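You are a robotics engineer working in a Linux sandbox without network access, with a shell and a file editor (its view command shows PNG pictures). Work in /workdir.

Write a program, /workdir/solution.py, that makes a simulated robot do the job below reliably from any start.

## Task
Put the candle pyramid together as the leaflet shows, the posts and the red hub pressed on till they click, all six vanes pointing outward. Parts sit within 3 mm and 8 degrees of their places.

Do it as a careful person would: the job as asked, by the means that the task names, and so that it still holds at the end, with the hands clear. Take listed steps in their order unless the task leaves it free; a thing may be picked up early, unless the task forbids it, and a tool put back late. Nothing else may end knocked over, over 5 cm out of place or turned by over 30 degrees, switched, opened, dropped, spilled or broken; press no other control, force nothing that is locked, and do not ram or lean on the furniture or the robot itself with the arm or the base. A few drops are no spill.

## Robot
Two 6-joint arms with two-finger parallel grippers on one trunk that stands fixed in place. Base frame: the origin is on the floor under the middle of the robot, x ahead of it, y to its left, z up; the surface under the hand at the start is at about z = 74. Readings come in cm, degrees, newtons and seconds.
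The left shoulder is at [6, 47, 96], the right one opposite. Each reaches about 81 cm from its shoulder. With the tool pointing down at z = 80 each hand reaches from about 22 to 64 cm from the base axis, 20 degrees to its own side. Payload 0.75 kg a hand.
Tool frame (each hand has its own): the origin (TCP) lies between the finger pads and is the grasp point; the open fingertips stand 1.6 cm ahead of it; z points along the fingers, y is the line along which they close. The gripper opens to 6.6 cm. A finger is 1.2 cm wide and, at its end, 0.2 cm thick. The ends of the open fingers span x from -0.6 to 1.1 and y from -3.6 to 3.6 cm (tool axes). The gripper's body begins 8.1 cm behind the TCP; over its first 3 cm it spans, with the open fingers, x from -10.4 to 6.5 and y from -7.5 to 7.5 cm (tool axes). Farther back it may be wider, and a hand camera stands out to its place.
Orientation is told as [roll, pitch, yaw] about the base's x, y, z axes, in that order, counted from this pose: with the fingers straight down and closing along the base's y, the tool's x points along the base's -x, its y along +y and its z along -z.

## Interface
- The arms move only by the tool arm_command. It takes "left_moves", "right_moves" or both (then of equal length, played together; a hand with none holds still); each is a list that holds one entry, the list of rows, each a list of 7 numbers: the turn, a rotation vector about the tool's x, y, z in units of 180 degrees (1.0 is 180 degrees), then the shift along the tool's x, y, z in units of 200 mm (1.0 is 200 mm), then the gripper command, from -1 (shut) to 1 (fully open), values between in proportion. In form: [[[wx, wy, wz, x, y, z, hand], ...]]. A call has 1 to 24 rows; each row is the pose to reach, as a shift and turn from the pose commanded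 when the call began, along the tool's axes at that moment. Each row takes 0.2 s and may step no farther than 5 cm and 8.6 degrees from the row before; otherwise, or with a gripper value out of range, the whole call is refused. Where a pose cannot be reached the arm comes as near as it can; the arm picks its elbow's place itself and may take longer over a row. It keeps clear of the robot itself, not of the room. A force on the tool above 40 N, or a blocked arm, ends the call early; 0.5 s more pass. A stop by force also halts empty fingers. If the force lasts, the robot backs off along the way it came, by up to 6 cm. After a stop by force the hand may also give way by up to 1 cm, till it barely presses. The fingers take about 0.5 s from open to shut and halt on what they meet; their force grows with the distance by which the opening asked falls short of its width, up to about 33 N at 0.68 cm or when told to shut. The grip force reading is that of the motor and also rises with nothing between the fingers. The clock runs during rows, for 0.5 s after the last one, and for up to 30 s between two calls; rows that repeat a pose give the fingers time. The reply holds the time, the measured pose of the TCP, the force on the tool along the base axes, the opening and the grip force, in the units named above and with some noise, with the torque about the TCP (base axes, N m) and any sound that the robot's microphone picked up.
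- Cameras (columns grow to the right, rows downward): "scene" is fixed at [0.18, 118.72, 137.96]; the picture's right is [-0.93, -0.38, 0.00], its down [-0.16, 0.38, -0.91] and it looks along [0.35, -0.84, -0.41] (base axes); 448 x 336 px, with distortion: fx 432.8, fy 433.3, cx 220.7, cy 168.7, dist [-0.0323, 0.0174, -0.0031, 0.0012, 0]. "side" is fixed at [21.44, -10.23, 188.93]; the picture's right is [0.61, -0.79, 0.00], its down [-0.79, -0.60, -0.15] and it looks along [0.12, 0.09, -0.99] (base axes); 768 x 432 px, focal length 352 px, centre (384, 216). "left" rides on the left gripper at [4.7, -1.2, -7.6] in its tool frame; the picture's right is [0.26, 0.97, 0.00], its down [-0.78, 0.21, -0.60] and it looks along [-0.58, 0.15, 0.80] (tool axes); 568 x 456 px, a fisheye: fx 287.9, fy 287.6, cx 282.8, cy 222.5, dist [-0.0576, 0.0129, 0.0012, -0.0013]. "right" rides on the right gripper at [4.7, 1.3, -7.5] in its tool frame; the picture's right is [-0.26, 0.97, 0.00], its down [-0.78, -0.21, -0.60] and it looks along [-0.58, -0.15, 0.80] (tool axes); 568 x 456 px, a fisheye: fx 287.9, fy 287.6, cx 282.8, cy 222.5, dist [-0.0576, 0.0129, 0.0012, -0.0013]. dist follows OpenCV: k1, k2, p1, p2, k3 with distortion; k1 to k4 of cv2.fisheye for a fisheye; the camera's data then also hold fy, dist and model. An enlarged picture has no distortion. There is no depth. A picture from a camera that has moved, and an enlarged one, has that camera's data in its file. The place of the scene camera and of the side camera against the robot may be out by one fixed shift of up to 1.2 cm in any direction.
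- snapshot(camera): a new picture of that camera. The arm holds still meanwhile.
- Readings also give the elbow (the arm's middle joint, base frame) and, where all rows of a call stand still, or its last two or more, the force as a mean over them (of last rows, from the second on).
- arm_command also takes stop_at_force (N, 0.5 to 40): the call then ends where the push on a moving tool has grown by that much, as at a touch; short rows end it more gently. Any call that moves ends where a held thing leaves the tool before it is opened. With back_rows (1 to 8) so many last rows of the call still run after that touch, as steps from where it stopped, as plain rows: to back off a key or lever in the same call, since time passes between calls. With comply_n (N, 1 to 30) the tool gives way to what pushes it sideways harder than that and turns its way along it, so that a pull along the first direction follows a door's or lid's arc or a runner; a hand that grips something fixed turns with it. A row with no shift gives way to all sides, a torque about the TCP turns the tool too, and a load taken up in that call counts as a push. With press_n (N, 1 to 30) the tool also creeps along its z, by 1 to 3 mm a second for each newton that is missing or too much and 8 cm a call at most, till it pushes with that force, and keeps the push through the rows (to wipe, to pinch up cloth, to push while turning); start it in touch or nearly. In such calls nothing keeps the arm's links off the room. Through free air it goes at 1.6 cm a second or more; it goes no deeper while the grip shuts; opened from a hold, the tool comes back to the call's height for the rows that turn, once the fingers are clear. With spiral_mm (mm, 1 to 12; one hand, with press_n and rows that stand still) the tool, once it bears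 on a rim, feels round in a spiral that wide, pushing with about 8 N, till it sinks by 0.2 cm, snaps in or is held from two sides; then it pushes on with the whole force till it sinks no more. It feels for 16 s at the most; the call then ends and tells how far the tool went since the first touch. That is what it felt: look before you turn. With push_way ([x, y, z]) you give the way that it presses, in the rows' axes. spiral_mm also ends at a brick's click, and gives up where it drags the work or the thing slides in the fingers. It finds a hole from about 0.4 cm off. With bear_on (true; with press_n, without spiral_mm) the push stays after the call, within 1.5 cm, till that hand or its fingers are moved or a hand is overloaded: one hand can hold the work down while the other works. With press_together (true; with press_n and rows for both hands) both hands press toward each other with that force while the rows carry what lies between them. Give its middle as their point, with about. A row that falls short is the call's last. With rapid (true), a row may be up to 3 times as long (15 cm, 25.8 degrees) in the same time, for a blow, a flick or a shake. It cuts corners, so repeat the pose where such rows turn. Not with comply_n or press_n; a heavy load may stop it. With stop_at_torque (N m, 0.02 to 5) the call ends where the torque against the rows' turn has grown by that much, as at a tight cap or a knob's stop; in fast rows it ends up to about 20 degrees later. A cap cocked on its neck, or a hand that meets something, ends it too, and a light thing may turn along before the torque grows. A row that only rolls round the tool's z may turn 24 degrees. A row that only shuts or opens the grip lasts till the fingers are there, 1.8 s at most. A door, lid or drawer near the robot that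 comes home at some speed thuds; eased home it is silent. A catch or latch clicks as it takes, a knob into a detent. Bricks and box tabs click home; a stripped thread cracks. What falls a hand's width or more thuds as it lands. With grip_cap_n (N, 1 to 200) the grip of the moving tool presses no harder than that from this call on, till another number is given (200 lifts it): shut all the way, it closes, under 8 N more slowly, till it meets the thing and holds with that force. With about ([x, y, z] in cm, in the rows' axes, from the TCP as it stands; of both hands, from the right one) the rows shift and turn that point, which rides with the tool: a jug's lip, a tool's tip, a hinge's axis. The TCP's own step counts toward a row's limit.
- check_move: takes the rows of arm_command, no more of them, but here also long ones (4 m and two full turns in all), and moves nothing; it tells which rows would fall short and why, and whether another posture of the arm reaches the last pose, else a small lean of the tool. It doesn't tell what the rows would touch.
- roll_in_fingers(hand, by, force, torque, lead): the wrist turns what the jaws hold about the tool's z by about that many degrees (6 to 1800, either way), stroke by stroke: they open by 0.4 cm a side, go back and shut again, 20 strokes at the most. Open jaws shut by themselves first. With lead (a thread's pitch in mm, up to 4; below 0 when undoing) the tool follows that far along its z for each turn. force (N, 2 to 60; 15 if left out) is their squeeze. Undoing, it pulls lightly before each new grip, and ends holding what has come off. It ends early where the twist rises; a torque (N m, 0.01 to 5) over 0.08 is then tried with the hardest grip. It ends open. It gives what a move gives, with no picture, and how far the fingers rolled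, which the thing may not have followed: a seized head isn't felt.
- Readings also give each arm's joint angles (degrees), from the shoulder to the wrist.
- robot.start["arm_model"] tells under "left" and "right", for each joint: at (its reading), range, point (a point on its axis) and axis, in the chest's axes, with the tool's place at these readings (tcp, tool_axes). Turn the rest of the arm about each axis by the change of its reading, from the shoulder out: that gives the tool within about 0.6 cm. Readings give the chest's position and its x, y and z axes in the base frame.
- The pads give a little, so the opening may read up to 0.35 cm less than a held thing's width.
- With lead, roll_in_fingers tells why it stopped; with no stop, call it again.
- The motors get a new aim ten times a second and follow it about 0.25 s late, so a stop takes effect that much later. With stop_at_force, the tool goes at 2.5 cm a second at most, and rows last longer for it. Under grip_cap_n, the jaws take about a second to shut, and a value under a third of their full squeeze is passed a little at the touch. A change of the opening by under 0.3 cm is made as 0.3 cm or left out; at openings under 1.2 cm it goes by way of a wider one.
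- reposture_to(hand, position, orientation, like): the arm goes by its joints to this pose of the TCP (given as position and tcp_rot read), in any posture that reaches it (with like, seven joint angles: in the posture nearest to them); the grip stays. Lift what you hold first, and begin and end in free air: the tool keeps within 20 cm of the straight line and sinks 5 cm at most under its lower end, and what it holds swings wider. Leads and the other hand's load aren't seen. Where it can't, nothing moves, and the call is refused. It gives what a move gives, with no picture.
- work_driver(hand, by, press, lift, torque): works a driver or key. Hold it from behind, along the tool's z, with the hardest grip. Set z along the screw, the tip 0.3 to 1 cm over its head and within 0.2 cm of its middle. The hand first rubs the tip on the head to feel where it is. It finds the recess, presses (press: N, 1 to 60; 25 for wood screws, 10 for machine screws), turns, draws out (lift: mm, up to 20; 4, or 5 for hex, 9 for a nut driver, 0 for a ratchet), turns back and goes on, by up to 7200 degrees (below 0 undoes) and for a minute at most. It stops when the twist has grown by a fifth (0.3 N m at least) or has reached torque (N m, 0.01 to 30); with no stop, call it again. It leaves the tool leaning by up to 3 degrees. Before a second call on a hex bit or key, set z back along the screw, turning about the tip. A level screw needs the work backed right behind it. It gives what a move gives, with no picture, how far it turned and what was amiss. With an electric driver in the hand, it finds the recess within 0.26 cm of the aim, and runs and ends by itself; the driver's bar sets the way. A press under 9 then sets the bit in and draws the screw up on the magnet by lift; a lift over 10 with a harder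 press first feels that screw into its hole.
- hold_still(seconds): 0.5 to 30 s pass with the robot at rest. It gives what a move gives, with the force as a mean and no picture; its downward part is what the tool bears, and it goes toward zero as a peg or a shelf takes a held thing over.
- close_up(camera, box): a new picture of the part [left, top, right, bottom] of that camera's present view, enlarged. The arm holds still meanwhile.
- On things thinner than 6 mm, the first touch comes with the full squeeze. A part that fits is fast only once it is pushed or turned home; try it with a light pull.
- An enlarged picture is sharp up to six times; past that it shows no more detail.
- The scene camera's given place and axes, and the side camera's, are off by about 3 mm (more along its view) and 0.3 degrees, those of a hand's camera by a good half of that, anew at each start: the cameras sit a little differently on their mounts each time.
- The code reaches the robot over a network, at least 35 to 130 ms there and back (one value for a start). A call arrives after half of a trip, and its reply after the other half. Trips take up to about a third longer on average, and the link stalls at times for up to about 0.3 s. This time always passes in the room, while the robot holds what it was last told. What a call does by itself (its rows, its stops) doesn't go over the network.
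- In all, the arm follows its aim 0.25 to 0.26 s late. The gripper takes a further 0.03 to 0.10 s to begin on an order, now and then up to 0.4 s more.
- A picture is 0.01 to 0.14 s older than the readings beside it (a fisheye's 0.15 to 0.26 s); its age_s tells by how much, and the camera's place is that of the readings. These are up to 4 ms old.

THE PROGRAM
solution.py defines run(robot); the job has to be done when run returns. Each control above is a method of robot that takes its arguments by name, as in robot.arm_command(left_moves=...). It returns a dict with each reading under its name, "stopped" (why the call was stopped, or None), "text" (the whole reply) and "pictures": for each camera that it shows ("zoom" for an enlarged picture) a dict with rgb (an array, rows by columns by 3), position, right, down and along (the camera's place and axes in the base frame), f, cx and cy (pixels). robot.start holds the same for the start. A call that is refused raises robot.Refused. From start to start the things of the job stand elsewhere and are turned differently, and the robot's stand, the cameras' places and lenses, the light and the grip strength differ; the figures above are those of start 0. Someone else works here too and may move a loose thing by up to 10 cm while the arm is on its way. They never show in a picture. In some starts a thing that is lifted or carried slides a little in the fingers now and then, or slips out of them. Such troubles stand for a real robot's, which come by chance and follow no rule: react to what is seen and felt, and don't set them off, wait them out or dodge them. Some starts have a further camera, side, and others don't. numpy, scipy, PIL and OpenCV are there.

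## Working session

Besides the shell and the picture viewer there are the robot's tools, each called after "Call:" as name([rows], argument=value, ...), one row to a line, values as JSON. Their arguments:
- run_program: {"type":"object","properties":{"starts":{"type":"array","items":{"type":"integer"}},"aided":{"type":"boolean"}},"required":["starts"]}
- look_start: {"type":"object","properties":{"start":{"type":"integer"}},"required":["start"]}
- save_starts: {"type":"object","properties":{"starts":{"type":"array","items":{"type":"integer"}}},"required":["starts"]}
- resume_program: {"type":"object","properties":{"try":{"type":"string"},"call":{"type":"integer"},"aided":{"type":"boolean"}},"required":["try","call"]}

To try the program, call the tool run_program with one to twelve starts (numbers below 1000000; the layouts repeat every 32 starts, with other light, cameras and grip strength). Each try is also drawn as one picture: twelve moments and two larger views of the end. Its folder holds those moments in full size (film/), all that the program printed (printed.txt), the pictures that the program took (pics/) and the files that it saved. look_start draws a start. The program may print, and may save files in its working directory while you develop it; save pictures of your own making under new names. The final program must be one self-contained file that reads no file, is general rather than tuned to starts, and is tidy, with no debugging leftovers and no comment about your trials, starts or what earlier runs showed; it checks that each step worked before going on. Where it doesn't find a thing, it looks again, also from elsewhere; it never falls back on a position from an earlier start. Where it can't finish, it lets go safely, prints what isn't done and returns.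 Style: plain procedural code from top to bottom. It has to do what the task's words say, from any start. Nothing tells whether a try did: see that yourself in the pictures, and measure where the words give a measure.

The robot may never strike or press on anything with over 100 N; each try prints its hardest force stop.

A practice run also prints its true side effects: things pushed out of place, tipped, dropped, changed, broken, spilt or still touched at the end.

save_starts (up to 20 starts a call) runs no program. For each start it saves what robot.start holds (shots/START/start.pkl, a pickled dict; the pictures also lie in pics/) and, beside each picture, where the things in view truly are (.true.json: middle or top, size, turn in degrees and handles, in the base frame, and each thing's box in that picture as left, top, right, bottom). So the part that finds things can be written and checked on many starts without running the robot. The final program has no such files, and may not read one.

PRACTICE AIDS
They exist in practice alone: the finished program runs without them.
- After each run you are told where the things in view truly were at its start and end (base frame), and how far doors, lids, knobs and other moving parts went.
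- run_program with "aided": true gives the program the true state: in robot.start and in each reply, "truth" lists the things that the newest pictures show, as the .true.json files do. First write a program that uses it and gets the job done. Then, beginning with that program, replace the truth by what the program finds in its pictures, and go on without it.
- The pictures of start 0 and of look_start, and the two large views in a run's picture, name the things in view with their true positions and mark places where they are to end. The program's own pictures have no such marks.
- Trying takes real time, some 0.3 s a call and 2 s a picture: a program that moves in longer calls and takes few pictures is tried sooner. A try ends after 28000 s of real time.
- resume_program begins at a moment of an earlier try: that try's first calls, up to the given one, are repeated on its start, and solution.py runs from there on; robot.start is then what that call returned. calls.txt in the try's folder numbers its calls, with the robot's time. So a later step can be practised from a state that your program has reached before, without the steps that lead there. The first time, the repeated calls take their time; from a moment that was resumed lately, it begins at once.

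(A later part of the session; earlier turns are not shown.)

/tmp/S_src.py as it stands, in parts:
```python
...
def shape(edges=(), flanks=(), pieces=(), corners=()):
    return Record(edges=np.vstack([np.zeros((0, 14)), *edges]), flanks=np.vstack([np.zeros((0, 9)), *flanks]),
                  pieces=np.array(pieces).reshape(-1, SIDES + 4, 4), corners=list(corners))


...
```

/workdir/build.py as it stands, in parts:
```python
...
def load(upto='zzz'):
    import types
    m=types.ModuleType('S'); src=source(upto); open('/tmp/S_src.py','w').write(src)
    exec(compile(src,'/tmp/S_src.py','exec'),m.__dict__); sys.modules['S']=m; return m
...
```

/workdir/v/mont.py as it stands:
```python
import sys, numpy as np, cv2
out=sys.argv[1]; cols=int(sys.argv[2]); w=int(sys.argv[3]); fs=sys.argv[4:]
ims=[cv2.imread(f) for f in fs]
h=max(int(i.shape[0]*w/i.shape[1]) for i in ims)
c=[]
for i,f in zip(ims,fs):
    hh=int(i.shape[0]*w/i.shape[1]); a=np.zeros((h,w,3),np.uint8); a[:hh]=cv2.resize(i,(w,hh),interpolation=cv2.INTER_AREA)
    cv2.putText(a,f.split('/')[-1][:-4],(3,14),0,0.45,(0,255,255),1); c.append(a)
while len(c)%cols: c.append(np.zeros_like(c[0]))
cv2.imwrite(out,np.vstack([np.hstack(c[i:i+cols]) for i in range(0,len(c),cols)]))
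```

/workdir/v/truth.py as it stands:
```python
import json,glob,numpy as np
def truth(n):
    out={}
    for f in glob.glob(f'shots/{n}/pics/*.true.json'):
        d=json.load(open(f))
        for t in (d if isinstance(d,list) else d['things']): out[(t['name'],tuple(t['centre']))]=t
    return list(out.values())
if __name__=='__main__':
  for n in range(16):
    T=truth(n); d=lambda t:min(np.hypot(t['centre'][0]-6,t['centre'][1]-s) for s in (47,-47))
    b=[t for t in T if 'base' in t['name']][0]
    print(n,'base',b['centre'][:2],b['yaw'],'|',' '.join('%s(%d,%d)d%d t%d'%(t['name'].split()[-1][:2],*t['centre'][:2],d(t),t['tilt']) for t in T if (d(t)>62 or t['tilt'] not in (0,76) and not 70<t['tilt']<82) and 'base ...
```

```bash
cd /workdir && cat v/L; v/L 039_start18 560 660 | cut -c1-140
```

```text
#!/bin/bash
awk -F'[][ ]' -v a=$2 -v b=$3 '$2>=a && $2<=b' /workdir/runs/$1/log.txt | cut -c1-${W:-160}
[560 923s]   d120 fit vane l 0.75 n142 turn [-0.5  1.   1.1] shift [0.32 0.14 0.08] 0.1s
[562 925s]   d121 fit vane l 0.69 n290 turn [-0.4 -0.4  0.2] shift [ 0.    0.02 -0.03] 0.1s
[565 929s]   settle [-11. -11.  -4.] [-4.  6.  2.] -> [-8.  0. -1.] [-3.  5.  2.]
[566 931s]     shut 200 1.12 28.8
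[568 935s] hand_over vane True open [1.12, 1.7] clicks 4 (60s)
[569 935s]   d122 fit vane l 0.49 n111 turn [-0.6  0.   0.5] shift [0.02 0.02 0.06] 0.0s
[569 935s] next_way == vane cost 4.2 place by 90 tilt 31 (0s)
[571 939s]   d123 fit hub r 0.73 n315 turn [-0.1  0.2 -0.3] shift [-0.01 -0.07  0.03] 0.2s
[573 941s]   d124 fit hub r 0.72 n628 turn [-0.1  0.2 -0.2] shift [0.   0.   0.03] 0.2s
[576 945s]   settle [15. -6.  0.] [-6. -9. -2.] -> [-4.  8.  0.] [-4. -2. -2.]
[577 949s]     arm_command STOP=None ['heard: pop']
[577 949s]     shut 5 0.99 12.8
[582 960s]   d125 fit hub r 0.74 n304 turn [ 0.2  0.2 -3.8] shift [ 0.05 -0.03  0.06] 1.0s
[582 960s] swing hub 90 True (67s)
[583 960s]   d126 fit vane l 0.51 n119 turn [-1.6  0.5  0.5] shift [-0.08 -0.04  0.03] 0.1s
[583 960s] next_way == vane cost 1.3 place by 0 tilt 32 (0s)
[590 976s]   d128 seat vane 2 0.77/293 [  5. -24. 360.] [-3.5 -0.8 -1.2]
[593 978s]   d130 seat vane 2 0.77/294 [ -4.  14. 215.] [ 0.2  0.4 -0.1]
[599 984s]   d131 amiss vane 0.76/275 0.77/64 [16. -4.] h 125 lean 0.4
[602 986s]   d133 seat vane 2 0.77/293 [  4. -14. 247.] [-0.  -0.1  0.3]
[607 991s]   d134 amiss vane 0.75/268 0.80/58 [-1. -1.] h 67 lean 1.2
[613 999s]   d135 amiss vane 0.70/305 0.86/171 [12. 20.] h 27 lean 4.8
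[615 1002s]   d136 amiss vane 0.61/321 0.86/141 [  7. -15.] h 28 lean 4.9
[617 1004s]   d137 amiss vane 0.69/305 0.87/176 [10. 19.] h 28 lean 4.9
[617 1004s] sits_well vane False (10s)
[617 1004s] place vane False open [6.6, 6.6] clicks 3 (95s)
[621 1012s]   d138 fit crown r 0.86 n289 turn [-0.1  0.1 -0.3] shift [-0.01  0.   -0.01] 0.4s
[623 1014s]   d139 fit crown r 0.86 n564 turn [-0.1  0.1 -0.3] shift [ 0.02  0.   -0.  ] 0.2s
[627 1020s]   settle [ 5. -3. 21.] [-3. -4.  4.] -> [ 0. -5. 41.] [ 2.  2. -5.]
[628 1022s]     shut 200 2.07 29.3
[629 1024s]     push 5 [0. 0.] read [-5. -3. -7.] [ 0.   0.   0.1  0.  -0.  -0. ] [ 0.1 -0.2 11.1]
[630 1025s]     push 8 [0. 0.] read [-2. -0. -7.] [-0.1 -0.1  0.1 -0.3  0.4 -0. ] [-1.6 -1.5 14.2]
[631 1027s]     push 11 [0. 0.] read [  1.   2. -11.] [-0.1 -0.3  0.1 -0.4  0.9  0. ] [-1.9 -2.9 17.5]
[632 1028s]     arm_command STOP=None ['heard: snap']
[632 1028s]     push 14 [0. 0.] read [   3.   -1. -127.] [-0.2  0.3  0.1 -0.6  2.5  0.1] [ 0.4 -1.  16.9]
[633 1031s]     arm_command STOP=None ['heard: pop']
[633 1031s]     push 0 [0. 0.] read [ 2. -0.  1.] [-0.1 -0.1 -0.  -0.4  0.2  0.1] [-0.9 -0.7 -0.4]
[635 1035s] press_again missing 1 (58s)
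[639 1041s]   d140 fit crown l 0.82 n291 turn [ 0.3 -0.3 -0.1] shift [-0.04 -0.1   0.01] 0.4s
[641 1043s]   d141 fit crown l 0.77 n582 turn [ 0.3 -0.2 -0.1] shift [ 0.02 -0.02  0.03] 0.3s
[643 1046s]   settle [-1. -0. 20.] [-4.  4.  4.] -> [ 6. -4. 11.] [0. 0. 2.]
[644 1048s]     shut 200 2.07 28.8
[645 1050s]     push 5 [0. 0.] read [-1.  0.  1.] [ 0.1 -0.  -0.   0.3  0.1 -0.1] [ 1.9 -1.   9.7]
[646 1052s]     push 8 [0. 0.] read [-4.  4.  4.] [ 0.3 -0.4  0.   1.3  0.6 -0.1] [ 2.7 -1.8 14.4]
[647 1053s]     push 11 [0. 0.] read [ -5.   7. -18.] [ 0.5 -0.5 -0.   2.3  1.2 -0.1] [ 0.5  0.3 18. ]
[648 1054s]     push 14 [0. 0.] read [ -14.   16. -142.] [ 0.8  0.1  0.   3.9  2.7 -0.3] [ 2.  -0.2 17.5]
[649 1056s]     push 17 [0. 0.] read [ -19.   24. -205.] [ 1.   0.3  0.1  4.6  3.4 -0.2] [ 3.  -0.4 17.9]
[650 1057s]     push 20 [0. 0.] read [ -20.   29. -216.] [ 1.1  0.3  0.2  5.   3.7 -0.1] [ 5.3 -0.7 21. ]
[651 1058s]     push 23 [0. 0.] read [ -36.   64. -370.] [ 1.4  1.   0.7  5.9  4.8 -0.3] [ 6.2  0.4 18.9]
[652 1062s]     push 0 [0. 0.] read [ 1. -4. -5.] [ 0.  -0.  -0.1  0.2  0.3 -0.4] [-1.7  0.2  0.7]
[654 1066s] press_again missing 1 (69s)
[654 1066s] press_again missing 1 (0s)
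[658 1075s]   d142 fit hub l 0.61 n301 turn [ 0.2 -0.   1.7] shift [-0.1  -0.01  0.08] 0.3s
[660 1076s]   d143 fit hub l 0.59 n521 turn [0.3 0.  0. ] shift [ 0.01 -0.01  0.09] 0.2s
```

```bash
cd /workdir && v/L 039_start21 520 548 | cut -c1-140; echo; v/L 039_start21 737 742 | cut -c1-140| head -5; grep -n -E "^ *(738|739|740|741)\b" runs/039_start21/calls.txt | cut -c1-200; echo; v/L 039_start17 575 600 | cut -c1-140; echo; v/L 039_start23 800 856 | grep -v push | cut -c1-140
```

```text
[521 888s]   d104 amiss vane 0.72/308 0.88/173 [ 5. 13.] h 4 lean 2.4
[521 888s] sits_well vane True (2s)
[521 888s] place vane True open [2.48, 6.61] clicks 4 (66s)
[521 888s] next_way == vane cost 7.4 pick by -30 right tilt 28 w0.8/0.2 at [ 62. -40.] (8s)
[524 903s]   d105 fit hub r 0.76 n348 turn [-0.2 -0.   0.1] shift [ 0.07 -0.07 -0.01] 0.9s
[526 905s]   d106 fit hub r 0.59 n658 turn [ 0.1 -0.1  0.3] shift [-0.03  0.09 -0.03] 0.2s
[528 908s]   settle [  1.  -8. -16.] [-5. -5. -1.] -> [ 5. -5. -1.] [3. 4. 0.]
[529 912s]     arm_command STOP=None ['heard: pop']
[529 912s]     shut 5 0.94 12.9
[533 919s]   d107 fit hub r 0.79 n346 turn [-0.  -0.1  0.3] shift [-0.06  0.01 -0.02] 0.3s
[533 919s] swing hub -30 True (40s)
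[537 926s]   d108 fit crown r 0.78 n294 turn [-0.2 -0.2  0.2] shift [0.13 0.03 0.07] 0.4s
[539 928s]   d109 fit crown r 0.77 n566 turn [-0.3 -0.2  0.3] shift [0.   0.01 0.08] 0.1s
[541 931s]   settle [ 2. -1. 16.] [-2. -4.  2.] -> [  7. -10.  -7.] [2. 0. 2.]
[542 933s]     shut 200 2.09 29.3
[543 935s]     push 5 [0. 0.] read [-2. -2. -1.] [-0.1 -0.1  0.  -0.4  0.1  0. ] [0.8 1.2 9.5]
[544 936s]     push 8 [0. 0.] read [-2. -6.  2.] [-0.2 -0.4 -0.  -0.8  0.9  0.1] [ 1.5  1.5 12.2]
[545 938s]     arm_command STOP=None ['heard: snap']
[545 938s]     push 11 [0. 0.] read [-2. -7.  2.] [-0.3 -0.4 -0.1 -1.4  0.9  0.2] [ 0.5  0.5 17.1]
[546 940s]     push 0 [0. 0.] read [-3.  3.  1.] [ 0.1 -0.1 -0.  -0.   0.4 -0.1] [ 0.6  0.8 -0. ]
[548 945s] press_again missing 0 (42s)
[548 945s] next_way == vane cost 5.5 pick by 0 right tilt 28 w0.8/0.2 at [ 62. -40.] (3s)

[737 1291s]   d163 fit base r 0.74 n1078 turn [-0.2 -0.1  0.2] shift [ 0.07 -0.05  0.05] 0.3s
[737 1291s]   d164 fit turntable r 0.72 n578 turn [ -0.3   0.  118.3] shift [-0.04 -0.02 -0.05] 1.5s
[737 1291s]   d165 fit tree r 0.69 n163 turn [0.1 0.1 0. ] shift [-0.02  0.02 -0.08] 0.0s
[737 1291s]   d166 fit tree r 0.73 n143 turn [-0.2 -0.2  0. ] shift [-0.    0.02 -0.06] 0.0s
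[737 1291s]   d167 fit post r 0.75 n434 turn [-0.2 -0.3 -0. ] shift [0.07 0.05 0.17] 0.1s
738:738 1295.6 s arm_command
739:739 1295.7 s close_up
740:740 1301.4 s arm_command
741:741 1303.0 s arm_command

[577 972s]   d123 amiss vane 0.74/241 0.82/136 [10. -0.] h 47 lean 0.9
[583 980s]   d124 amiss vane 0.75/280 0.85/169 [-2.  0.] h 3 lean 2.4
[583 980s] sits_well vane True (2s)
[583 980s] place vane True open [2.5, 6.59] clicks 4 (64s)
[583 980s] next_way == vane cost 7.7 pick by 60 right tilt 31 w0.8/0.2 at [ 40. -38.] (6s)
[585 990s]   d125 fit hub l 0.71 n348 turn [ 0.1 -0.3  0.5] shift [0.   0.   0.08] 1.0s
[587 992s]   d126 fit hub l 0.68 n673 turn [ 0.  -0.3 -0. ] shift [-0.01 -0.    0.07] 0.3s
[591 997s]   settle [ -9.   2. -25.] [-6.  5. -0.] -> [-5.  1.  6.] [ 8. -6.  1.]
[592 1001s]     arm_command STOP=None ['heard: pop']
[592 1001s]     shut 5 1.01 5.5
[596 1010s]   d127 fit hub l 0.69 n345 turn [-0.1 -0.1 -4.5] shift [-0.03 -0.05  0.06] 0.3s
[596 1010s] swing hub 60 True (61s)
[596 1010s] press_again missing 1 (0s)

[800 1444s]   d164 amiss vane 0.66/306 0.83/161 [-9. -9.] h 3 lean 3.0
[800 1444s] sits_well vane True (2s)
[800 1444s] place vane True open [2.48, 6.59] clicks 4 (91s)
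[800 1444s] next_way == vane cost 19.3 pick by -60 right tilt 32 w0.6/0.7 at [ 57. -16.] (2s)
[803 1455s]   d165 fit hub r 0.67 n350 turn [0.5 0.6 0.3] shift [-0.02 -0.01  0.06] 0.3s
[805 1457s]   d166 fit hub r 0.65 n671 turn [0.4 0.5 0.1] shift [0.02 0.01 0.04] 0.2s
[806 1459s]   settle [ 0.  1. -3.] [-7. -6. -2.] -> [ 0.  1. -3.] [-7. -6. -2.]
[807 1463s]     arm_command STOP=None ['heard: pop']
[807 1463s]     shut 5 1.04 3.9
[808 1466s]     arm_command STOP=stopped in row 11 (right hand): the held thing left the tool; the commanded pose is now the measured one []
[808 1466s] follow: stopped in row 11 (right hand): the held thing left the tool; the commanded pose is now the measured one [ -5.73  -6.21 
[812 1471s]   d167 fit hub r 0.61 n308 turn [ 0.3  0.3 -5. ] shift [ 0.   -0.05  0.05] 0.5s
[812 1471s] swing hub -60 False (56s)
[816 1479s]   d168 fit crown l 0.80 n292 turn [-0.  0. -0.] shift [-0.01  0.11  0.06] 0.7s
[818 1481s]   d169 fit crown l 0.80 n567 turn [-0.1  0.  -0. ] shift [-0.01  0.02  0.04] 0.1s
[820 1485s]   settle [ 9. 16.  2.] [-5.  4.  3.] -> [-5. -4.  3.] [-2. -0.  2.]
[821 1486s]     shut 200 2.09 33.0
[830 1504s] press_again missing 1 (94s)
[830 1504s] press_again missing 1 (0s)
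[834 1511s]   d170 fit crown r 0.67 n285 turn [ 0.7  0.3 -1.6] shift [-0.41 -0.63 -0.07] 0.4s
[836 1513s]   d171 fit crown r 0.78 n525 turn [0.2 0.1 0.3] shift [0.36 0.59 0.05] 0.3s
[837 1515s]   settle [ 1.  1. -1.] [-4. -3.  3.] -> [ 1.  1. -1.] [-4. -3.  3.]
[838 1517s]     shut 200 2.09 32.2
[841 1522s]     arm_command STOP=None ['heard: snap']
[844 1529s] press_again missing 0 (65s)
[844 1529s] next_way == vane cost 20.9 pick by -60 right tilt 32 w0.6/0.7 at [ 57. -16.] (4s)
[848 1540s]   d172 fit hub r 0.62 n349 turn [0.4 0.5 2.2] shift [ 0.02 -0.05  0.08] 0.2s
[850 1542s]   d173 fit hub r 0.64 n622 turn [0.3 0.3 0. ] shift [0.03 0.02 0.04] 0.4s
[851 1544s]   settle [ -2. -13.  -2.] [-4. -4.  0.] -> [ -2. -13.  -2.] [-4. -4.  0.]
[852 1548s]     arm_command STOP=None ['heard: pop']
[852 1548s]     shut 5 1.08 11.0
[856 1557s]   d174 fit hub r 0.65 n350 turn [0.3 0.1 1. ] shift [0.02 0.03 0.03] 0.3s
[856 1557s] swing hub -60 True (66s)
[856 1557s] press_again missing 1 (0s)
[856 1557s] next_way == vane cost 14.0 pick by 0 right tilt 11 w0.7/0.7 at [ 57. -16.] (2s)
```

```bash
cd /workdir && cat src/i_see.py src/g_room.py
```

```text
# ------------------------------------------------------- seeing known parts

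SYMMETRY = {"base": 120, "turntable": 120, "crown": 120, "hub": 60}
ROUND = ("turntable", "tree", "post", "hub", "candle")
HOLD_SLACK = (3, 10, 3, 0.4, 0.15, 0.4)
# A seated vane's blade has play, so its head alone tells how the hub stands.
STEADY = {**SHAPES, "vane": shape([SHAPES["vane"].edges[SHAPES["vane"].edges[:, 0] < 1]], [], SHAPES["vane"].pieces)}


def blockers(world, views, shown):
    """The pieces of the hands and of other things that may hide the shown parts from the views."""
    things = [(hand_solid(round(arm.opening, 1)), arm.pose, 2 if any(v.arm is arm for v in views) else None)
              for arm in world.arms.values()]
    things += [(SOLIDS[p.kind], pose_of(p), None) for p in world.parts if p not in shown]
    target, pieces = corners_of(*shown), [np.zeros((0, SIDES + 4, 4))]
    for body, T, count in things:
        for view in views:
            box, pixels = project(view, target), project(view, apply(T, body.corners))
            if np.all(pixels.max(0) > box.min(0) - 20) and np.all(pixels.min(0) < box.max(0) + 20):
                pieces.append(body.planes[:count] @ inv(T))
                break
    return np.concatenate(pieces)


def corners_of(*parts):
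    return np.vstack([apply(pose_of(part), SOLIDS[part.kind].corners) for part in parts])


def look_at(arm, *parts):
    return look(arm, corners_of(*parts), 25)


def best_spin(views, S, T, others, widest):
    """T turned about its z to where the holes, and whatever else is not round, fit best."""
    radial = abs((S.edges[:, :2] * S.edges[:, 3:5]).sum(1)) > 0.02 * norm(S.edges[:, :2], axis=1)
    marks = shape([S.edges[radial]], [S.flanks[norm(S.flanks[:, :2], axis=1) > 1]], S.pieces)
    angles = np.arange(-widest, widest + 1, 10)
    tries = [fit(views, [guess(marks, T @ spin(a * EZ), (0.1, 0.1, 8, 0.03, 0.03, 0.03), ORIGIN, others, T[:3, :3])], (11, 4))
             for a in angles]
    return tries[np.argmax([(t.agree - 0.4).sum() - abs(a) / 60 for t, a in zip(tries, angles)])].pose


def guess_for(world, views, part, slack):
    """A part in its believed pose, with those that stand on it."""
    standing = [p for p in world.parts if p.parent is part and p.kind != "hub"]
    S = joined(SHAPES[part.kind], *[placed(STEADY[p.kind], p.seat) for p in standing])
    axes = part.holder.pose[:3, :3] if part.holder else np.eye(3)
    others = blockers(world, views, [part] + standing)
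    return guess(S, pose_of(part), slack, MIDDLES[part.kind], others, axes, not is_loose(part))


def restarted(g, T):
    return Record(**{**vars(g), "pose": T, "expected": T})


def refit(world, views, part, slack, search=0.0, widest=0):
    """Fits a part near its believed pose. It may lie as far off as search, and be turned about its z by widest."""
    best = fit(views, [guess_for(world, views, part, slack)])
    if search:
        start = slide(views[0], best.shape, best.expected, search, best.others)
        if norm(apply(start, best.pivot) - apply(best.pose, best.pivot)) > 0.1:
            found = fit(views, [restarted(best, start)])
            best = found if found.score > best.score + 0.02 else best
        for twist in world.chance.normal(0, np.minimum(slack, [5, 5, 5, 0.3, 0.3, 0.3]), (8, 6)):
            if best.score < 0.4 and best.count > 20 and not widest:
                found = fit(views, [restarted(best, nudged(start, twist, apply(start, best.pivot)))])
                best = found if found.score > best.score + 0.12 else best
    if widest:
        widest = widest if riders(world, part) else min(widest, SYMMETRY[part.kind] // 2)
        start = best_spin(views, best.shape, best.pose, best.others, widest)
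        if norm(turn_of(inv(start) @ best.pose)) > 2:
            best = fit(views, [restarted(best, start)], (8, 5, 3, 2))
    best.sure = best.score > 0.25 and best.count > 20
    return best


def see_hold(world, arm, views):
    """Measures how the part lies in the fingers, where it may have swung round. Returns whether it was seen."""
    best = refit(world, views, arm.load, HOLD_SLACK, 0.8)
    if best.score < 0.4:
        for swung in (15, -15, 30, -30, 45, -45, 60, -60, 75, -75, 90, -90):
            start = nudged(best.expected, np.r_[swung * arm.pose[:3, 1], ORIGIN], apply(arm.pose, 0.5 * EZ))
            found = fit(views, [restarted(best, start)])
            if found.score > max(best.score + 0.1, 0.4) and found.count > 40:
                best, found.sure = found, True
    if best.sure:
        arm.load.grip = inv(arm.pose) @ best.pose
    return best.sure


def believe(world, part, T):
    """Takes over a part's pose as seen; a seated part moves or turns what it sits on."""
    if part.holder:
        part.grip = inv(part.holder.pose) @ T
    elif is_loose(part):
        part.pose = T
    else:
        base, old = first_of(world, "base"), pose_of(part)
        base.pose = shifted(base.pose, (T - old)[:3, 3] * [1, 1, 0])
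        turn_in_mind(world, part, turn_of(inv(old) @ T)[2])


def turn_in_mind(world, part, by):
    if part.kind == "base":
        part.pose = part.pose @ spin(by * EZ)
    elif by:
        first_of(world, "turntable").seat = first_of(world, "turntable").seat @ spin(by * EZ)


def motion_of(kind, old, new):
    """What takes a part from the old pose to the new, leaving out a round part's turn about its axis."""
    R = align(old[:3, 2], new[:3, 2]) if kind in ROUND else new[:3, :3] @ old[:3, :3].T
    return frame(new[:3, 3] - R @ old[:3, 3], R)


# --------------------------------------------------------- keeping clear of things

FAR = 2.5


def box_corners(xs, ys, zs):
    return np.array([(x, y, z) for x in xs for y in ys for z in zs], float)


def cloud_of(bodies, spacing):
    """Points on the faces of convex bodies."""
    points = []
    for corners in bodies:
        for a, b, c in corners[ConvexHull(corners).simplices]:
            count = int(1.5 * max(norm(b - a), norm(c - b), norm(a - c)) / spacing) + 1
            u, v = np.mgrid[:count + 1, :count + 1].reshape(2, -1) / count
            points.append((a + u[:, None] * (b - a) + v[:, None] * (c - a))[u + v < 1.001])
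    points = np.vstack(points)
    return points[np.unique((points / spacing).round(), axis=0, return_index=True)[1]].astype(np.float32)


def solid(bodies, spacing):
    corners = np.vstack(bodies)
    return Record(planes=np.array([piece(c) for c in bodies], np.float32), corners=corners, low=corners.min(0),
                  high=corners.max(0), bodies=bodies, cloud=cloud_of(bodies, spacing))


def finger_corners(span):
    cuts = ((1.6, -0.5, 0.85, 0, 0.2), (-4.3, -2.7, 2.8, 0.3, 3.1), (-7, -2.7, 2.8, 0.3, 3.1))
    finger = np.vstack([box_corners((x0, x1), (span / 2 + y0, span / 2 + y1), [z]) for z, x0, x1, y0, y1 in cuts])
    return [finger, finger * [1, -1, 1]]


@lru_cache(None)
def hand_solid(span):
    """The fingers as they are, and the rest of the hand with some room around it."""
    camera_box = np.vstack([box_corners([x], (-3, 3), zs) for x, zs in ((-11.2, (-9.1, -13.2)), (-6, (-10.8, -14.2)),
                                                                        (-3, (-10.8, -13.5)))])
    return solid(finger_corners(span) + [box_corners((-2.7, 2.7), (-7.9, 7.9), (-6.7, -10.6)),
                                         box_corners((2, 6.9), (-3.1, 3.1), (-6.6, -10.3)), camera_box,
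                                         box_corners((-4.3, 3.6), (-3.4, 3.4), (-8.5, -24))], 1.0)


SOLIDS = {kind: solid(S.corners, {"base": 0.6, "leaflet": 1.3}.get(kind, 0.35 if kind in STEPS else 0.5))
          for kind, S in SHAPES.items()}
STAND = cloud_of([box_corners((14, 18), (-58, 58), (74, 84))], 1.2)


def gap(body, T, cloud):
    """The distance from a solid at the pose T to the nearest point of the cloud, up to FAR."""
    local = (cloud - T[:3, 3].astype(np.float32)) @ T[:3, :3].astype(np.float32)
    local = local[((local > body.low - FAR) & (local < body.high + FAR)).all(1)]
    if not len(local):
        return FAR
    planes = body.planes.transpose(1, 0, 2)
    return min(FAR, (planes[..., :3] @ local.T + planes[..., 3:]).max(0).min())


def pose_of(part):
    if part.holder:
        return part.holder.pose @ part.grip
    return pose_of(part.parent) @ part.seat if part.parent else part.pose


def arm_cloud(arm, q, span):
    elbow, wrist, T, _ = links(arm.shoulder, q)
    middles = np.vstack([np.linspace(arm.shoulder, elbow, 9), np.linspace(elbow, wrist, 9)])
    return np.vstack([apply(T, hand_solid(round(span, 1)).cloud)] + [middles + 4 * way for way in (*np.eye(3), *-np.eye(3))])


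def room_of(world, without=(), more=()):
    """What a hand has to keep clear of."""
    clouds = [apply(pose_of(part), SOLIDS[part.kind].cloud) for part in world.parts if part not in without]
    return Record(cloud=np.vstack([STAND, world.fixtures, *clouds, *more]).astype(np.float32), table=world.table)


def room_for(world, arm):
    other = other_arm(world, arm)
    return room_of(world, [arm.load], [arm_cloud(other, other.q, other.opening)])


def other_arm(world, arm):
    return world.arms["left" if arm.side == "right" else "right"]


def free_arms(world, spot):
    return sorted((arm for arm in world.arms.values() if not arm.load), key=lambda arm: norm(arm.shoulder - spot))


def body_gap(room, body, T):
    return min(gap(body, T, room.cloud), (body.corners @ T[2, :3]).min() + T[2, 3] - room.table)


def arm_gap(room, arm, q, span, load=None):
    """How far the forearm, the hand and what it holds stay from everything else."""
    elbow, wrist, T, _ = links(arm.shoulder, q)
    least = body_gap(room, hand_solid(round(span, 1)), T)
    if load and least > 0:
        least = min(least, body_gap(room, SOLIDS[load.kind], T @ load.grip))
    if least > 0:
        way, off = unit(elbow - wrist).astype(np.float32), room.cloud - wrist.astype(np.float32)
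        along = off @ way
        near = np.einsum("ij,ij->i", off, off) - along ** 2 + (along - np.clip(along, 0, FOREARM)) ** 2
        least = min(least, np.sqrt(max(near.min(), 0)) - 4.5)
    return least


def travel(arm, q0, q1):
    """About how far any point of the hand goes between two postures."""
    return norm((q1 - q0) * [1.0, 1.0, 0.8, 0.35, 0.38, 0.25])


def route(world, arm, goal, span, margin):
    """Postures that lead clear of everything to the goal, or None."""
    rooms = [room_for(world, arm)] + [Record(cloud=STAND, table=world.table + world.unknown)] * int(world.unknown > 0)
    ends = [arm.q, goal]
    end_gaps = np.array([[arm_gap(room, arm, q, span, arm.load) for q in ends] for room in rooms])

    def free(q):
        wanted = (end_gaps - 0.15 + [margin ** 2 / 20 * travel(arm, q, end) for end in ends]).min(1)
        return all(arm_gap(room, arm, q, span, arm.load) >= min(least, margin) for room, least in zip(rooms, wanted))

    def passable(q0, q1):
        shares = np.linspace(0, 1, int(travel(arm, q0, q1) / 1.5) + 3)[1:-1]
        return all(free(q0 + share * (q1 - q0)) for share in world.chance.permutation(shares))

    nodes, lengths = list(ends), {}
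    for batch in range(4):
        for end in ends:
            T = links(arm.shoulder, end)[2]
            for up, back in ((4, 0), (9, 0), (16, 3), (24, 6), (0, 5), (3, 10), (10, 12)):
                shift = up * EZ - back * T[:3, 2] + world.chance.normal(0, 2 * batch, 3)
                q = nearest_posture(arm, shifted(T, shift) @ spin(world.chance.normal(0, 8 * batch, 3)), end)
                if q is not None and free(q):
                    nodes.append(q)
        while True:
            table = [[lengths.get((min(i, k), max(i, k)), travel(arm, a, b) + 6) for k, b in enumerate(nodes)]
                     for i, a in enumerate(nodes)]
            total, before = dijkstra(table, indices=0, return_predecessors=True)
            if not np.isfinite(total[1]):
                break
            chain = [1]
            while chain[0]:
                chain.insert(0, before[chain[0]])
            legs = [leg for leg in map(tuple, np.sort([chain[:-1], chain[1:]], 0).T) if leg not in lengths]
            for i, k in legs:
                lengths[i, k] = table[i][k] if passable(nodes[i], nodes[k]) else np.inf
                if np.isinf(lengths[i, k]):
                    break
            else:
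                return [nodes[k] for k in chain[1:]]
    return None
```

```bash
cd /workdir && v/L 039_start22 715 756 | cut -c1-130; ls runs/039_start22/d{19,20}*.jpg | tr '\n' ' '
```

```text
[717 1279s]   d181 amiss candle 0.68/306 0.76/57 [  8. -10.] h 57 lean 0.6
[723 1287s]   d182 amiss candle 0.68/318 0.82/66 [ 10. -20.] h 0 lean 0.6
[723 1287s] sits_well candle True (2s)
[723 1287s] place candle True open [6.57, 2.67] clicks 4 (140s)
[723 1287s] next_way == candle cost 7.0 pick by 0 right tilt 34 w1.4/1.4 at [ 33. -48.] (15s)
[725 1307s]   d183 fit candle r 0.84 n61 turn [ 0.4  0.2 -0. ] shift [-0.07  0.24  0.18] 0.1s
[727 1308s]   d184 fit candle r 0.48 n120 turn [-1.5 -2.4 -0. ] shift [ 0.73 -0.42 -0.24] 0.0s
[729 1311s]   settle [ 5. -2. 18.] [-3. -0.  4.] -> [-6. -2. 12.] [1. 0. 2.]
[730 1314s]     shut 10 1.33 8.0
[731 1316s] pick candle True open [6.57, 1.33] clicks 4 (44s)
[732 1316s]   d185 fit candle r 0.81 n74 turn [0.6 0.7 0. ] shift [-0.55  0.4   0.15] 0.0s
[732 1316s] next_way == candle NO WAY (4s)
[739 1334s] set_down True (29s)
[751 1361s]   d186 fit base r 0.69 n1204 turn [ 0.1  0.3 -0. ] shift [ 0.2  -0.08  0.04] 0.7s
[751 1361s]   d187 fit turntable r 0.69 n930 turn [ 1.1 -0.4  0. ] shift [-0.02  0.01  0.02] 3.1s
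[751 1361s]   d188 fit tree r 0.66 n218 turn [ 1.2 -0.3 -0. ] shift [ 0.02 -0.16  0.02] 0.1s
[751 1361s]   d189 fit tree r 0.68 n318 turn [ 1.4 -0.3  0. ] shift [-0.06 -0.09  0.  ] 0.1s
[751 1361s]   d190 fit tree r 0.57 n152 turn [ 0.8  0.4 -0. ] shift [-0.07  0.03 -0.11] 0.1s
[751 1361s]   d191 fit post r 0.68 n324 turn [ 1.1 -0.2 -0. ] shift [0.1  0.01 0.03] 0.1s
[751 1361s]   d192 fit post r 0.61 n301 turn [ 0.2  0.4 -0. ] shift [ 0.04 -0.16  0.13] 0.1s
[751 1361s]   d193 fit post r 0.67 n730 turn [0.1 0.3 0. ] shift [ 0.01 -0.02  0.08] 0.3s
[751 1361s]   d194 fit crown r 0.80 n701 turn [-0.1  0.1 -0.3] shift [0.14 0.03 0.03] 0.1s
[751 1361s]   d195 fit hub r 0.57 n558 turn [  2.5  -0.  -20.2] shift [0.03 0.28 0.08] 0.9s
[751 1361s]   d196 fit vane r 0.39 n104 turn [-1.  -1.6  1. ] shift [-0.19 -0.06 -0.26] 0.1s
[751 1361s]   d197 fit vane r 0.38 n381 turn [ 1.9  3.  -3.9] shift [ 0.02 -0.21  0.14] 0.1s
[751 1361s]   d198 fit vane r 0.47 n179 turn [-0.4  2.9 -0.3] shift [-0.08 -0.15 -0.06] 0.1s
[751 1361s]   d199 fit vane r 0.47 n325 turn [ 4.   5.  -0.5] shift [ 0.63  0.07 -0.22] 0.1s
[751 1361s]   d200 fit candle r 0.05 n348 turn [ 0.2  0.3 -0.3] shift [-0.03  0.11  0.11] 0.1s
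[751 1361s]   d201 fit candle r 0.87 n193 turn [-0.4  0.2  0. ] shift [-0.03 -0.45 -0.18] 0.1s
[751 1361s]   d201 amiss NOT SEEN vane 
[753 1370s]   d202 amiss NOT SEEN vane 0.24/269 0.41/160
[755 1376s]   d203 amiss NOT SEEN vane 0.59/287 0.20/182
[755 1376s] sits_well vane False (25s)
[755 1376s] take_stock False views 4 leaf wide wide wide long long vane? cand (4s)
runs/039_start22/d190_tree.jpg runs/039_start22/d191_post.jpg runs/039_start22/d192_post.jpg runs/039_start22/d193_post.jpg runs/039_start22/d194_crown.jpg runs/039_start22/d195_hub.jpg runs/039_start22/d196_vane.jpg runs/039_start22/d197_vane.jpg runs/039_start22/d198_vane.jpg runs/039_start22/d199_vane.jpg runs/039_start22/d200_candle.jpg runs/039_start22/d201_candle.jpg runs/039_start22/d202_amiss.jpg runs/039_start22/d203_amiss.jpg runs/039_start22/d204_base.jpg runs/039_start22/d205_turntable.jpg runs/039_start22/d206_tree.jpg runs/039_start22/d207_tree.jpg runs/039_start22/d208_tree.jpg runs/039_start22/d209_post.jpg 
```

```bash
cd /workdir && python3 v/mont.py v/a.png 3 480 runs/039_start22/d195_hub.jpg runs/039_start22/d202_amiss.jpg runs/039_start22/d203_amiss.jpg runs/039_start22/d184_candle.jpg runs/039_start22/d185_candle.jpg runs/039_start22/d200_candle.jpg; ls runs/039_start23/pics | head -8
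```

```text
000_left.json
000_left.png
000_right.json
000_right.png
000_scene.json
000_scene.png
000_side.json
000_side.png
```

View /workdir/v/a.png

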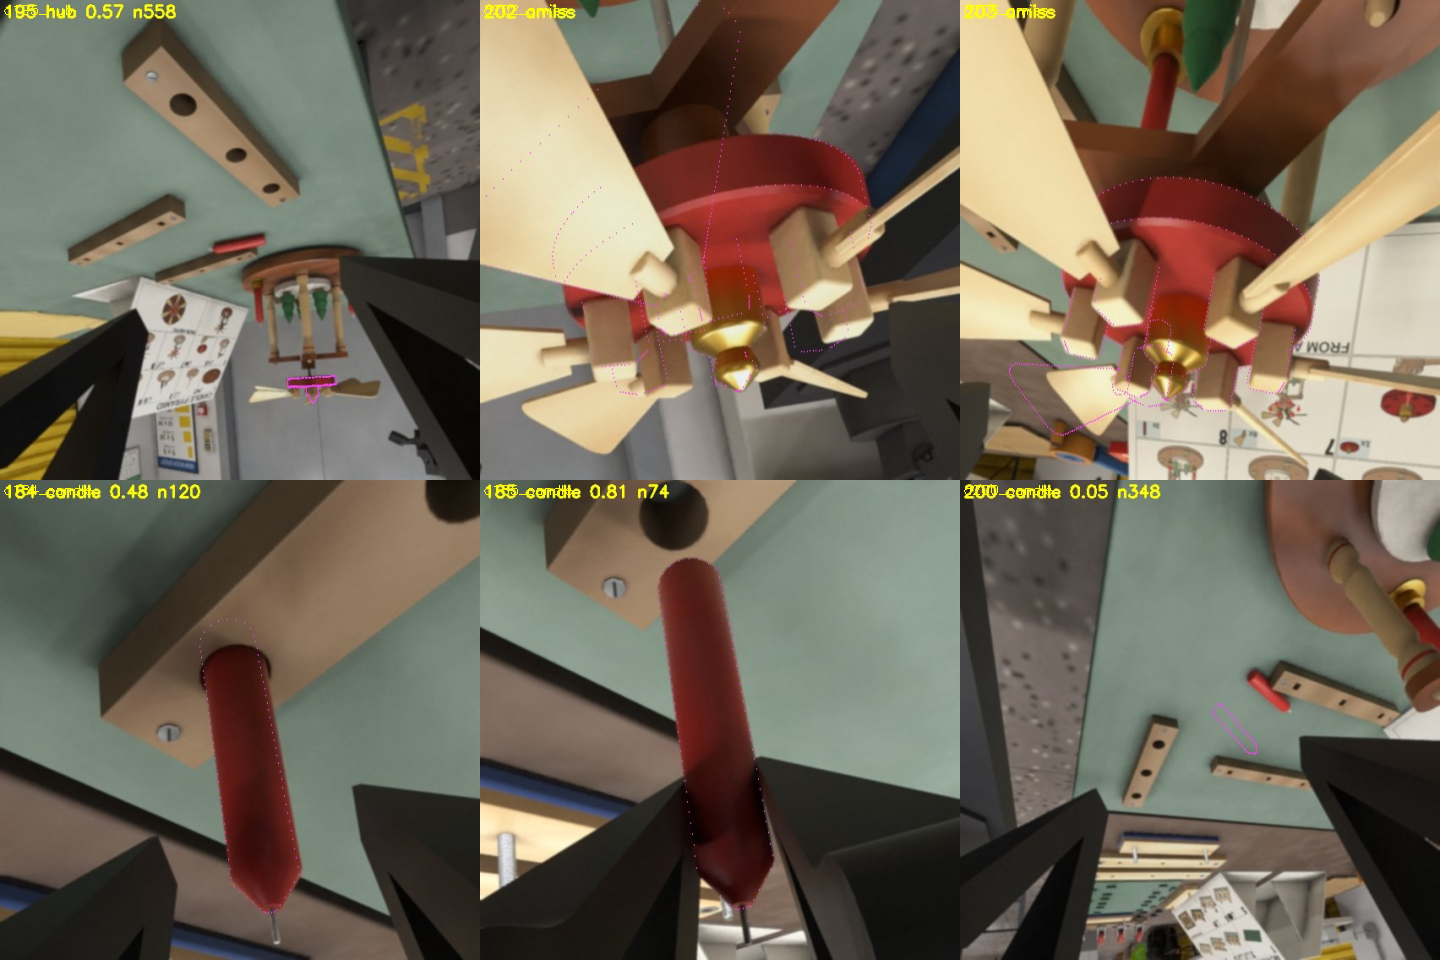

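View /workdir/runs/039_start23/film.png

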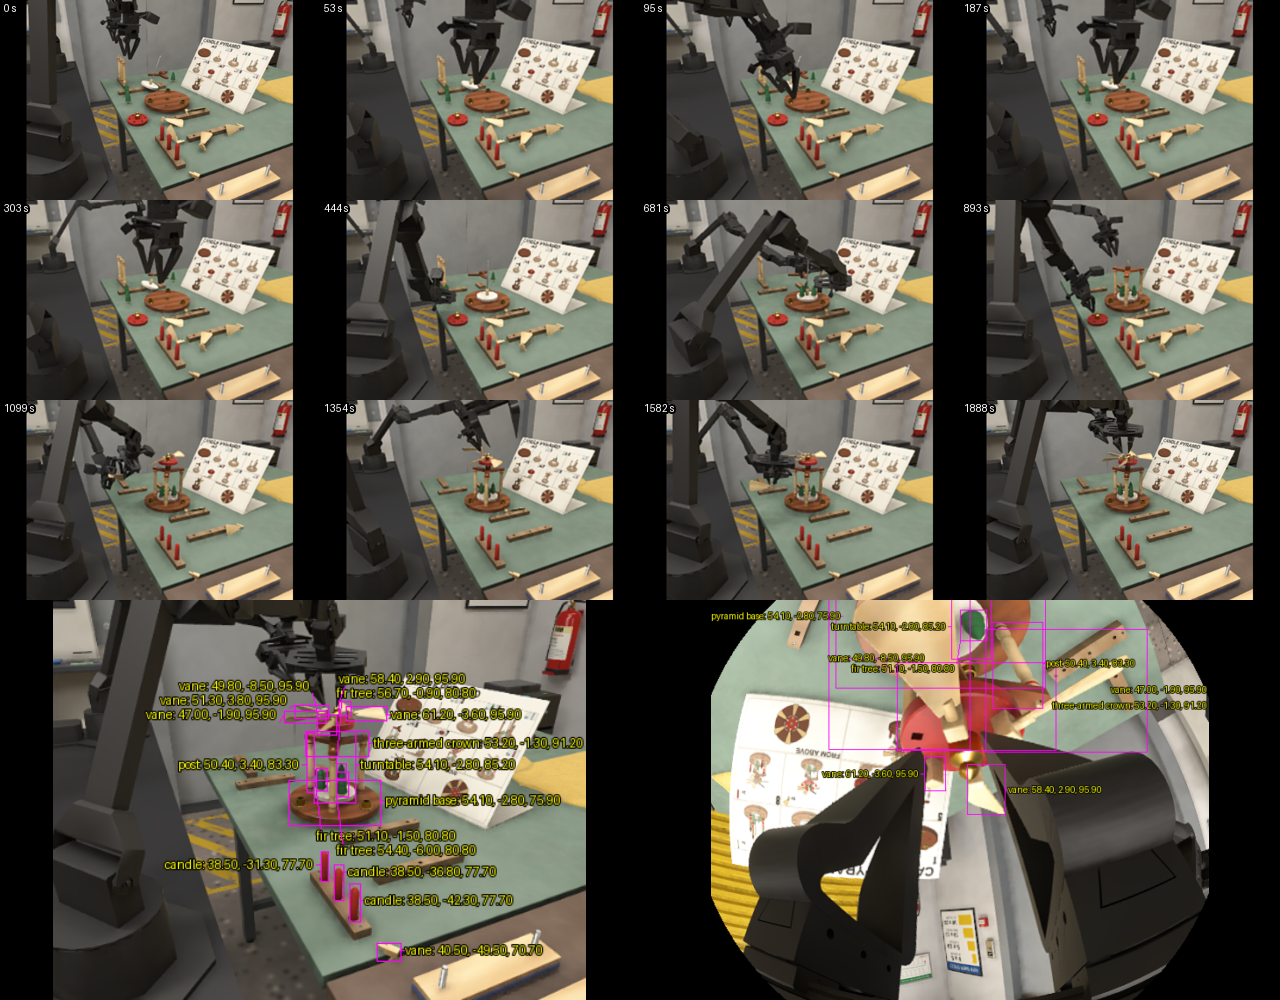

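```bash
cd /workdir && cat v/sv.py | head -40; cat > /tmp/q.py <<'EOF'
from sv import *
import json,glob
P=np.array([40.5,-49.5,73.0]); out=[]
for f in sorted(glob.glob('runs/039_start23/pics/*.json')):
    if 'true' in f: continue
    j=json.load(open(f))
    if 'dist' in j and 'zoom' not in f: continue
    R=np.stack([j['right'],j['down'],j['along']]); l=R@(P-j['position'])
    if l[2]<=0: continue
    im=cv2.imread(f[:-5]+'.png')
    if im is None: continue
    u=l[:2]/l[2]*j['f']+[j['cx'],j['cy']]
    if 40<u[0]<im.shape[1]-40 and 40<u[1]<im.shape[0]-40: out.append((l[2],f,u,j['f']))
out.sort(key=lambda t:t[0]/t[3]); ims=[]
for d,f,u,F in out[:6]:
    im=cv2.imread(f[:-5]+'.png'); s=F*7/d; M=np.array([[200/s,0,200-u[0]*200/s],[0,200/s,200-u[1]*200/s]]); ims.append(cv2.warpAffine(im,M,(400,400))); print(f,round(d))
while len(ims)<6: ims.append(ims[0]*0)
cv2.imwrite('v/a.png',np.vstack([np.hstack(ims[:3]),np.hstack(ims[3:])]))
EOF
./py /tmp/q.py
```

```text
from devv import *
from truth import truth
import glob,os
from PIL import Image
class Fake:
    def __init__(s,n): s.start=pickle.load(open(f'/workdir/shots/{n}/start.pkl','rb'))
def survey_data(n):
    d=sorted(glob.glob(f'/workdir/runs/*_start{n}/views.pkl'))[-1]; W=new_world(Fake(n)); views=[]
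    for r,fn in zip(pickle.load(open(d,'rb')),sorted(glob.glob(os.path.dirname(d)+'/pics/*_zoom.png')),strict=True):
        rgb=np.array(Image.open(fn).convert('RGB'))
        v=view_of(dict(rgb=rgb,f=r['f'],cx=r['centre'][0],cy=r['centre'][1]),np.ones(3,np.float32)); v.arm,v.joints,v.opening,v.read=W.arms[r['side']],r['joints'],r['opening'],r['read']; v.close=r['base']; locate(v); views.append(v)
    return W,views
def calibrated(n):
    W,V=survey_data(n); W.tuning,W.base=pickle.load(open('/workdir/v/cal2.pkl','rb'))[n]; W.table=W.base[2,3]-2.4
    for k,a in enumerate(W.arms.values()): a.offsets=W.tuning[12*k:12*k+6]; a.mount=nudged(a.given_mount,W.tuning[12*k+6:12*k+12],a.given_mount[:3,3]); take_reading(a,W.robot.start)
    for v in V:
        locate(v)
        for c in finger_corners(v.opening+0.0): cv2.fillConvexPoly(v.blind,cv2.convexHull(project(v,apply(v.tool,c)).astype(np.int32)),1)
    for a in W.arms.values(): balance_white(a,[v for v in V if v.arm is a])
    return W,V
def mosaic(V,z,res=0.1,x0=20,x1=90,y0=-62,y1=52,far=60):
    X,Y=np.meshgrid(np.arange(x1,x0,-res),np.arange(y1,y0,-res),indexing='ij'); P=np.stack([X,Y,0*X+z],-1); ims=[]
    for v in V:
        px=project(v,P).astype(np.float32); ok=in_sight(v,px)&(norm(P-v.pose[:3,3],axis=-1)<far)
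        im=cv2.remap(v.rgb*v.gains,px,None,cv2.INTER_LINEAR); im[~ok]=np.nan; ims.append(im.astype(np.float16))
    import warnings; warnings.simplefilter('ignore')
    return np.nan_to_num(np.nanmedian(np.array(ims),0)).clip(0,255).astype(np.uint8)[:,:,::-1].copy()
def cks(run): return sorted(glob.glob(f'/workdir/runs/{run}/ck_*.pkl'),key=lambda f:int(f.split('_')[-2]))
def ck(run,call=0): return loadw([f for f in cks(run) if int(f.split('_')[-2])>=call][0])
def run_views(run,lo=0,hi=None,W=None):
    """the zoom pictures of the calls lo..hi as views"""
    import json
    W=W or ck(run); hi=hi or int(cks(run)[0].split('_')[-2]); d=f'/workdir/runs/{run}'
    calls=[int(l.split()[0]) for l in open(d+'/calls.txt') if 'close_up' in l]
    fs=sorted(glob.glob(d+'/pics/*_zoom.png'),key=lambda f:int(os.path.basename(f).split('_')[0])); V=[]
    looks=[json.loads(l) for l in open(d+'/looks.txt')] if os.path.exists(d+'/looks.txt') else None
    sides=['left']*12+['right']*17+['left']*5+(['left']*12+['right']*12)*2
    for k,(c,fn) in enumerate(zip(calls,fs)):
        if not lo<=c<=hi: continue
        p=json.load(open(fn[:-3]+'json')); C=campose(p); a=W.arms[looks[k][0] if looks else sides[k]]
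runs/039_start23/pics/147_zoom.json 17
runs/039_start23/pics/223_zoom.json 21
runs/039_start23/pics/1003_zoom.json 22
runs/039_start23/pics/1005_zoom.json 28
runs/039_start23/pics/135_zoom.json 30
runs/039_start23/pics/062_zoom.json 30
```

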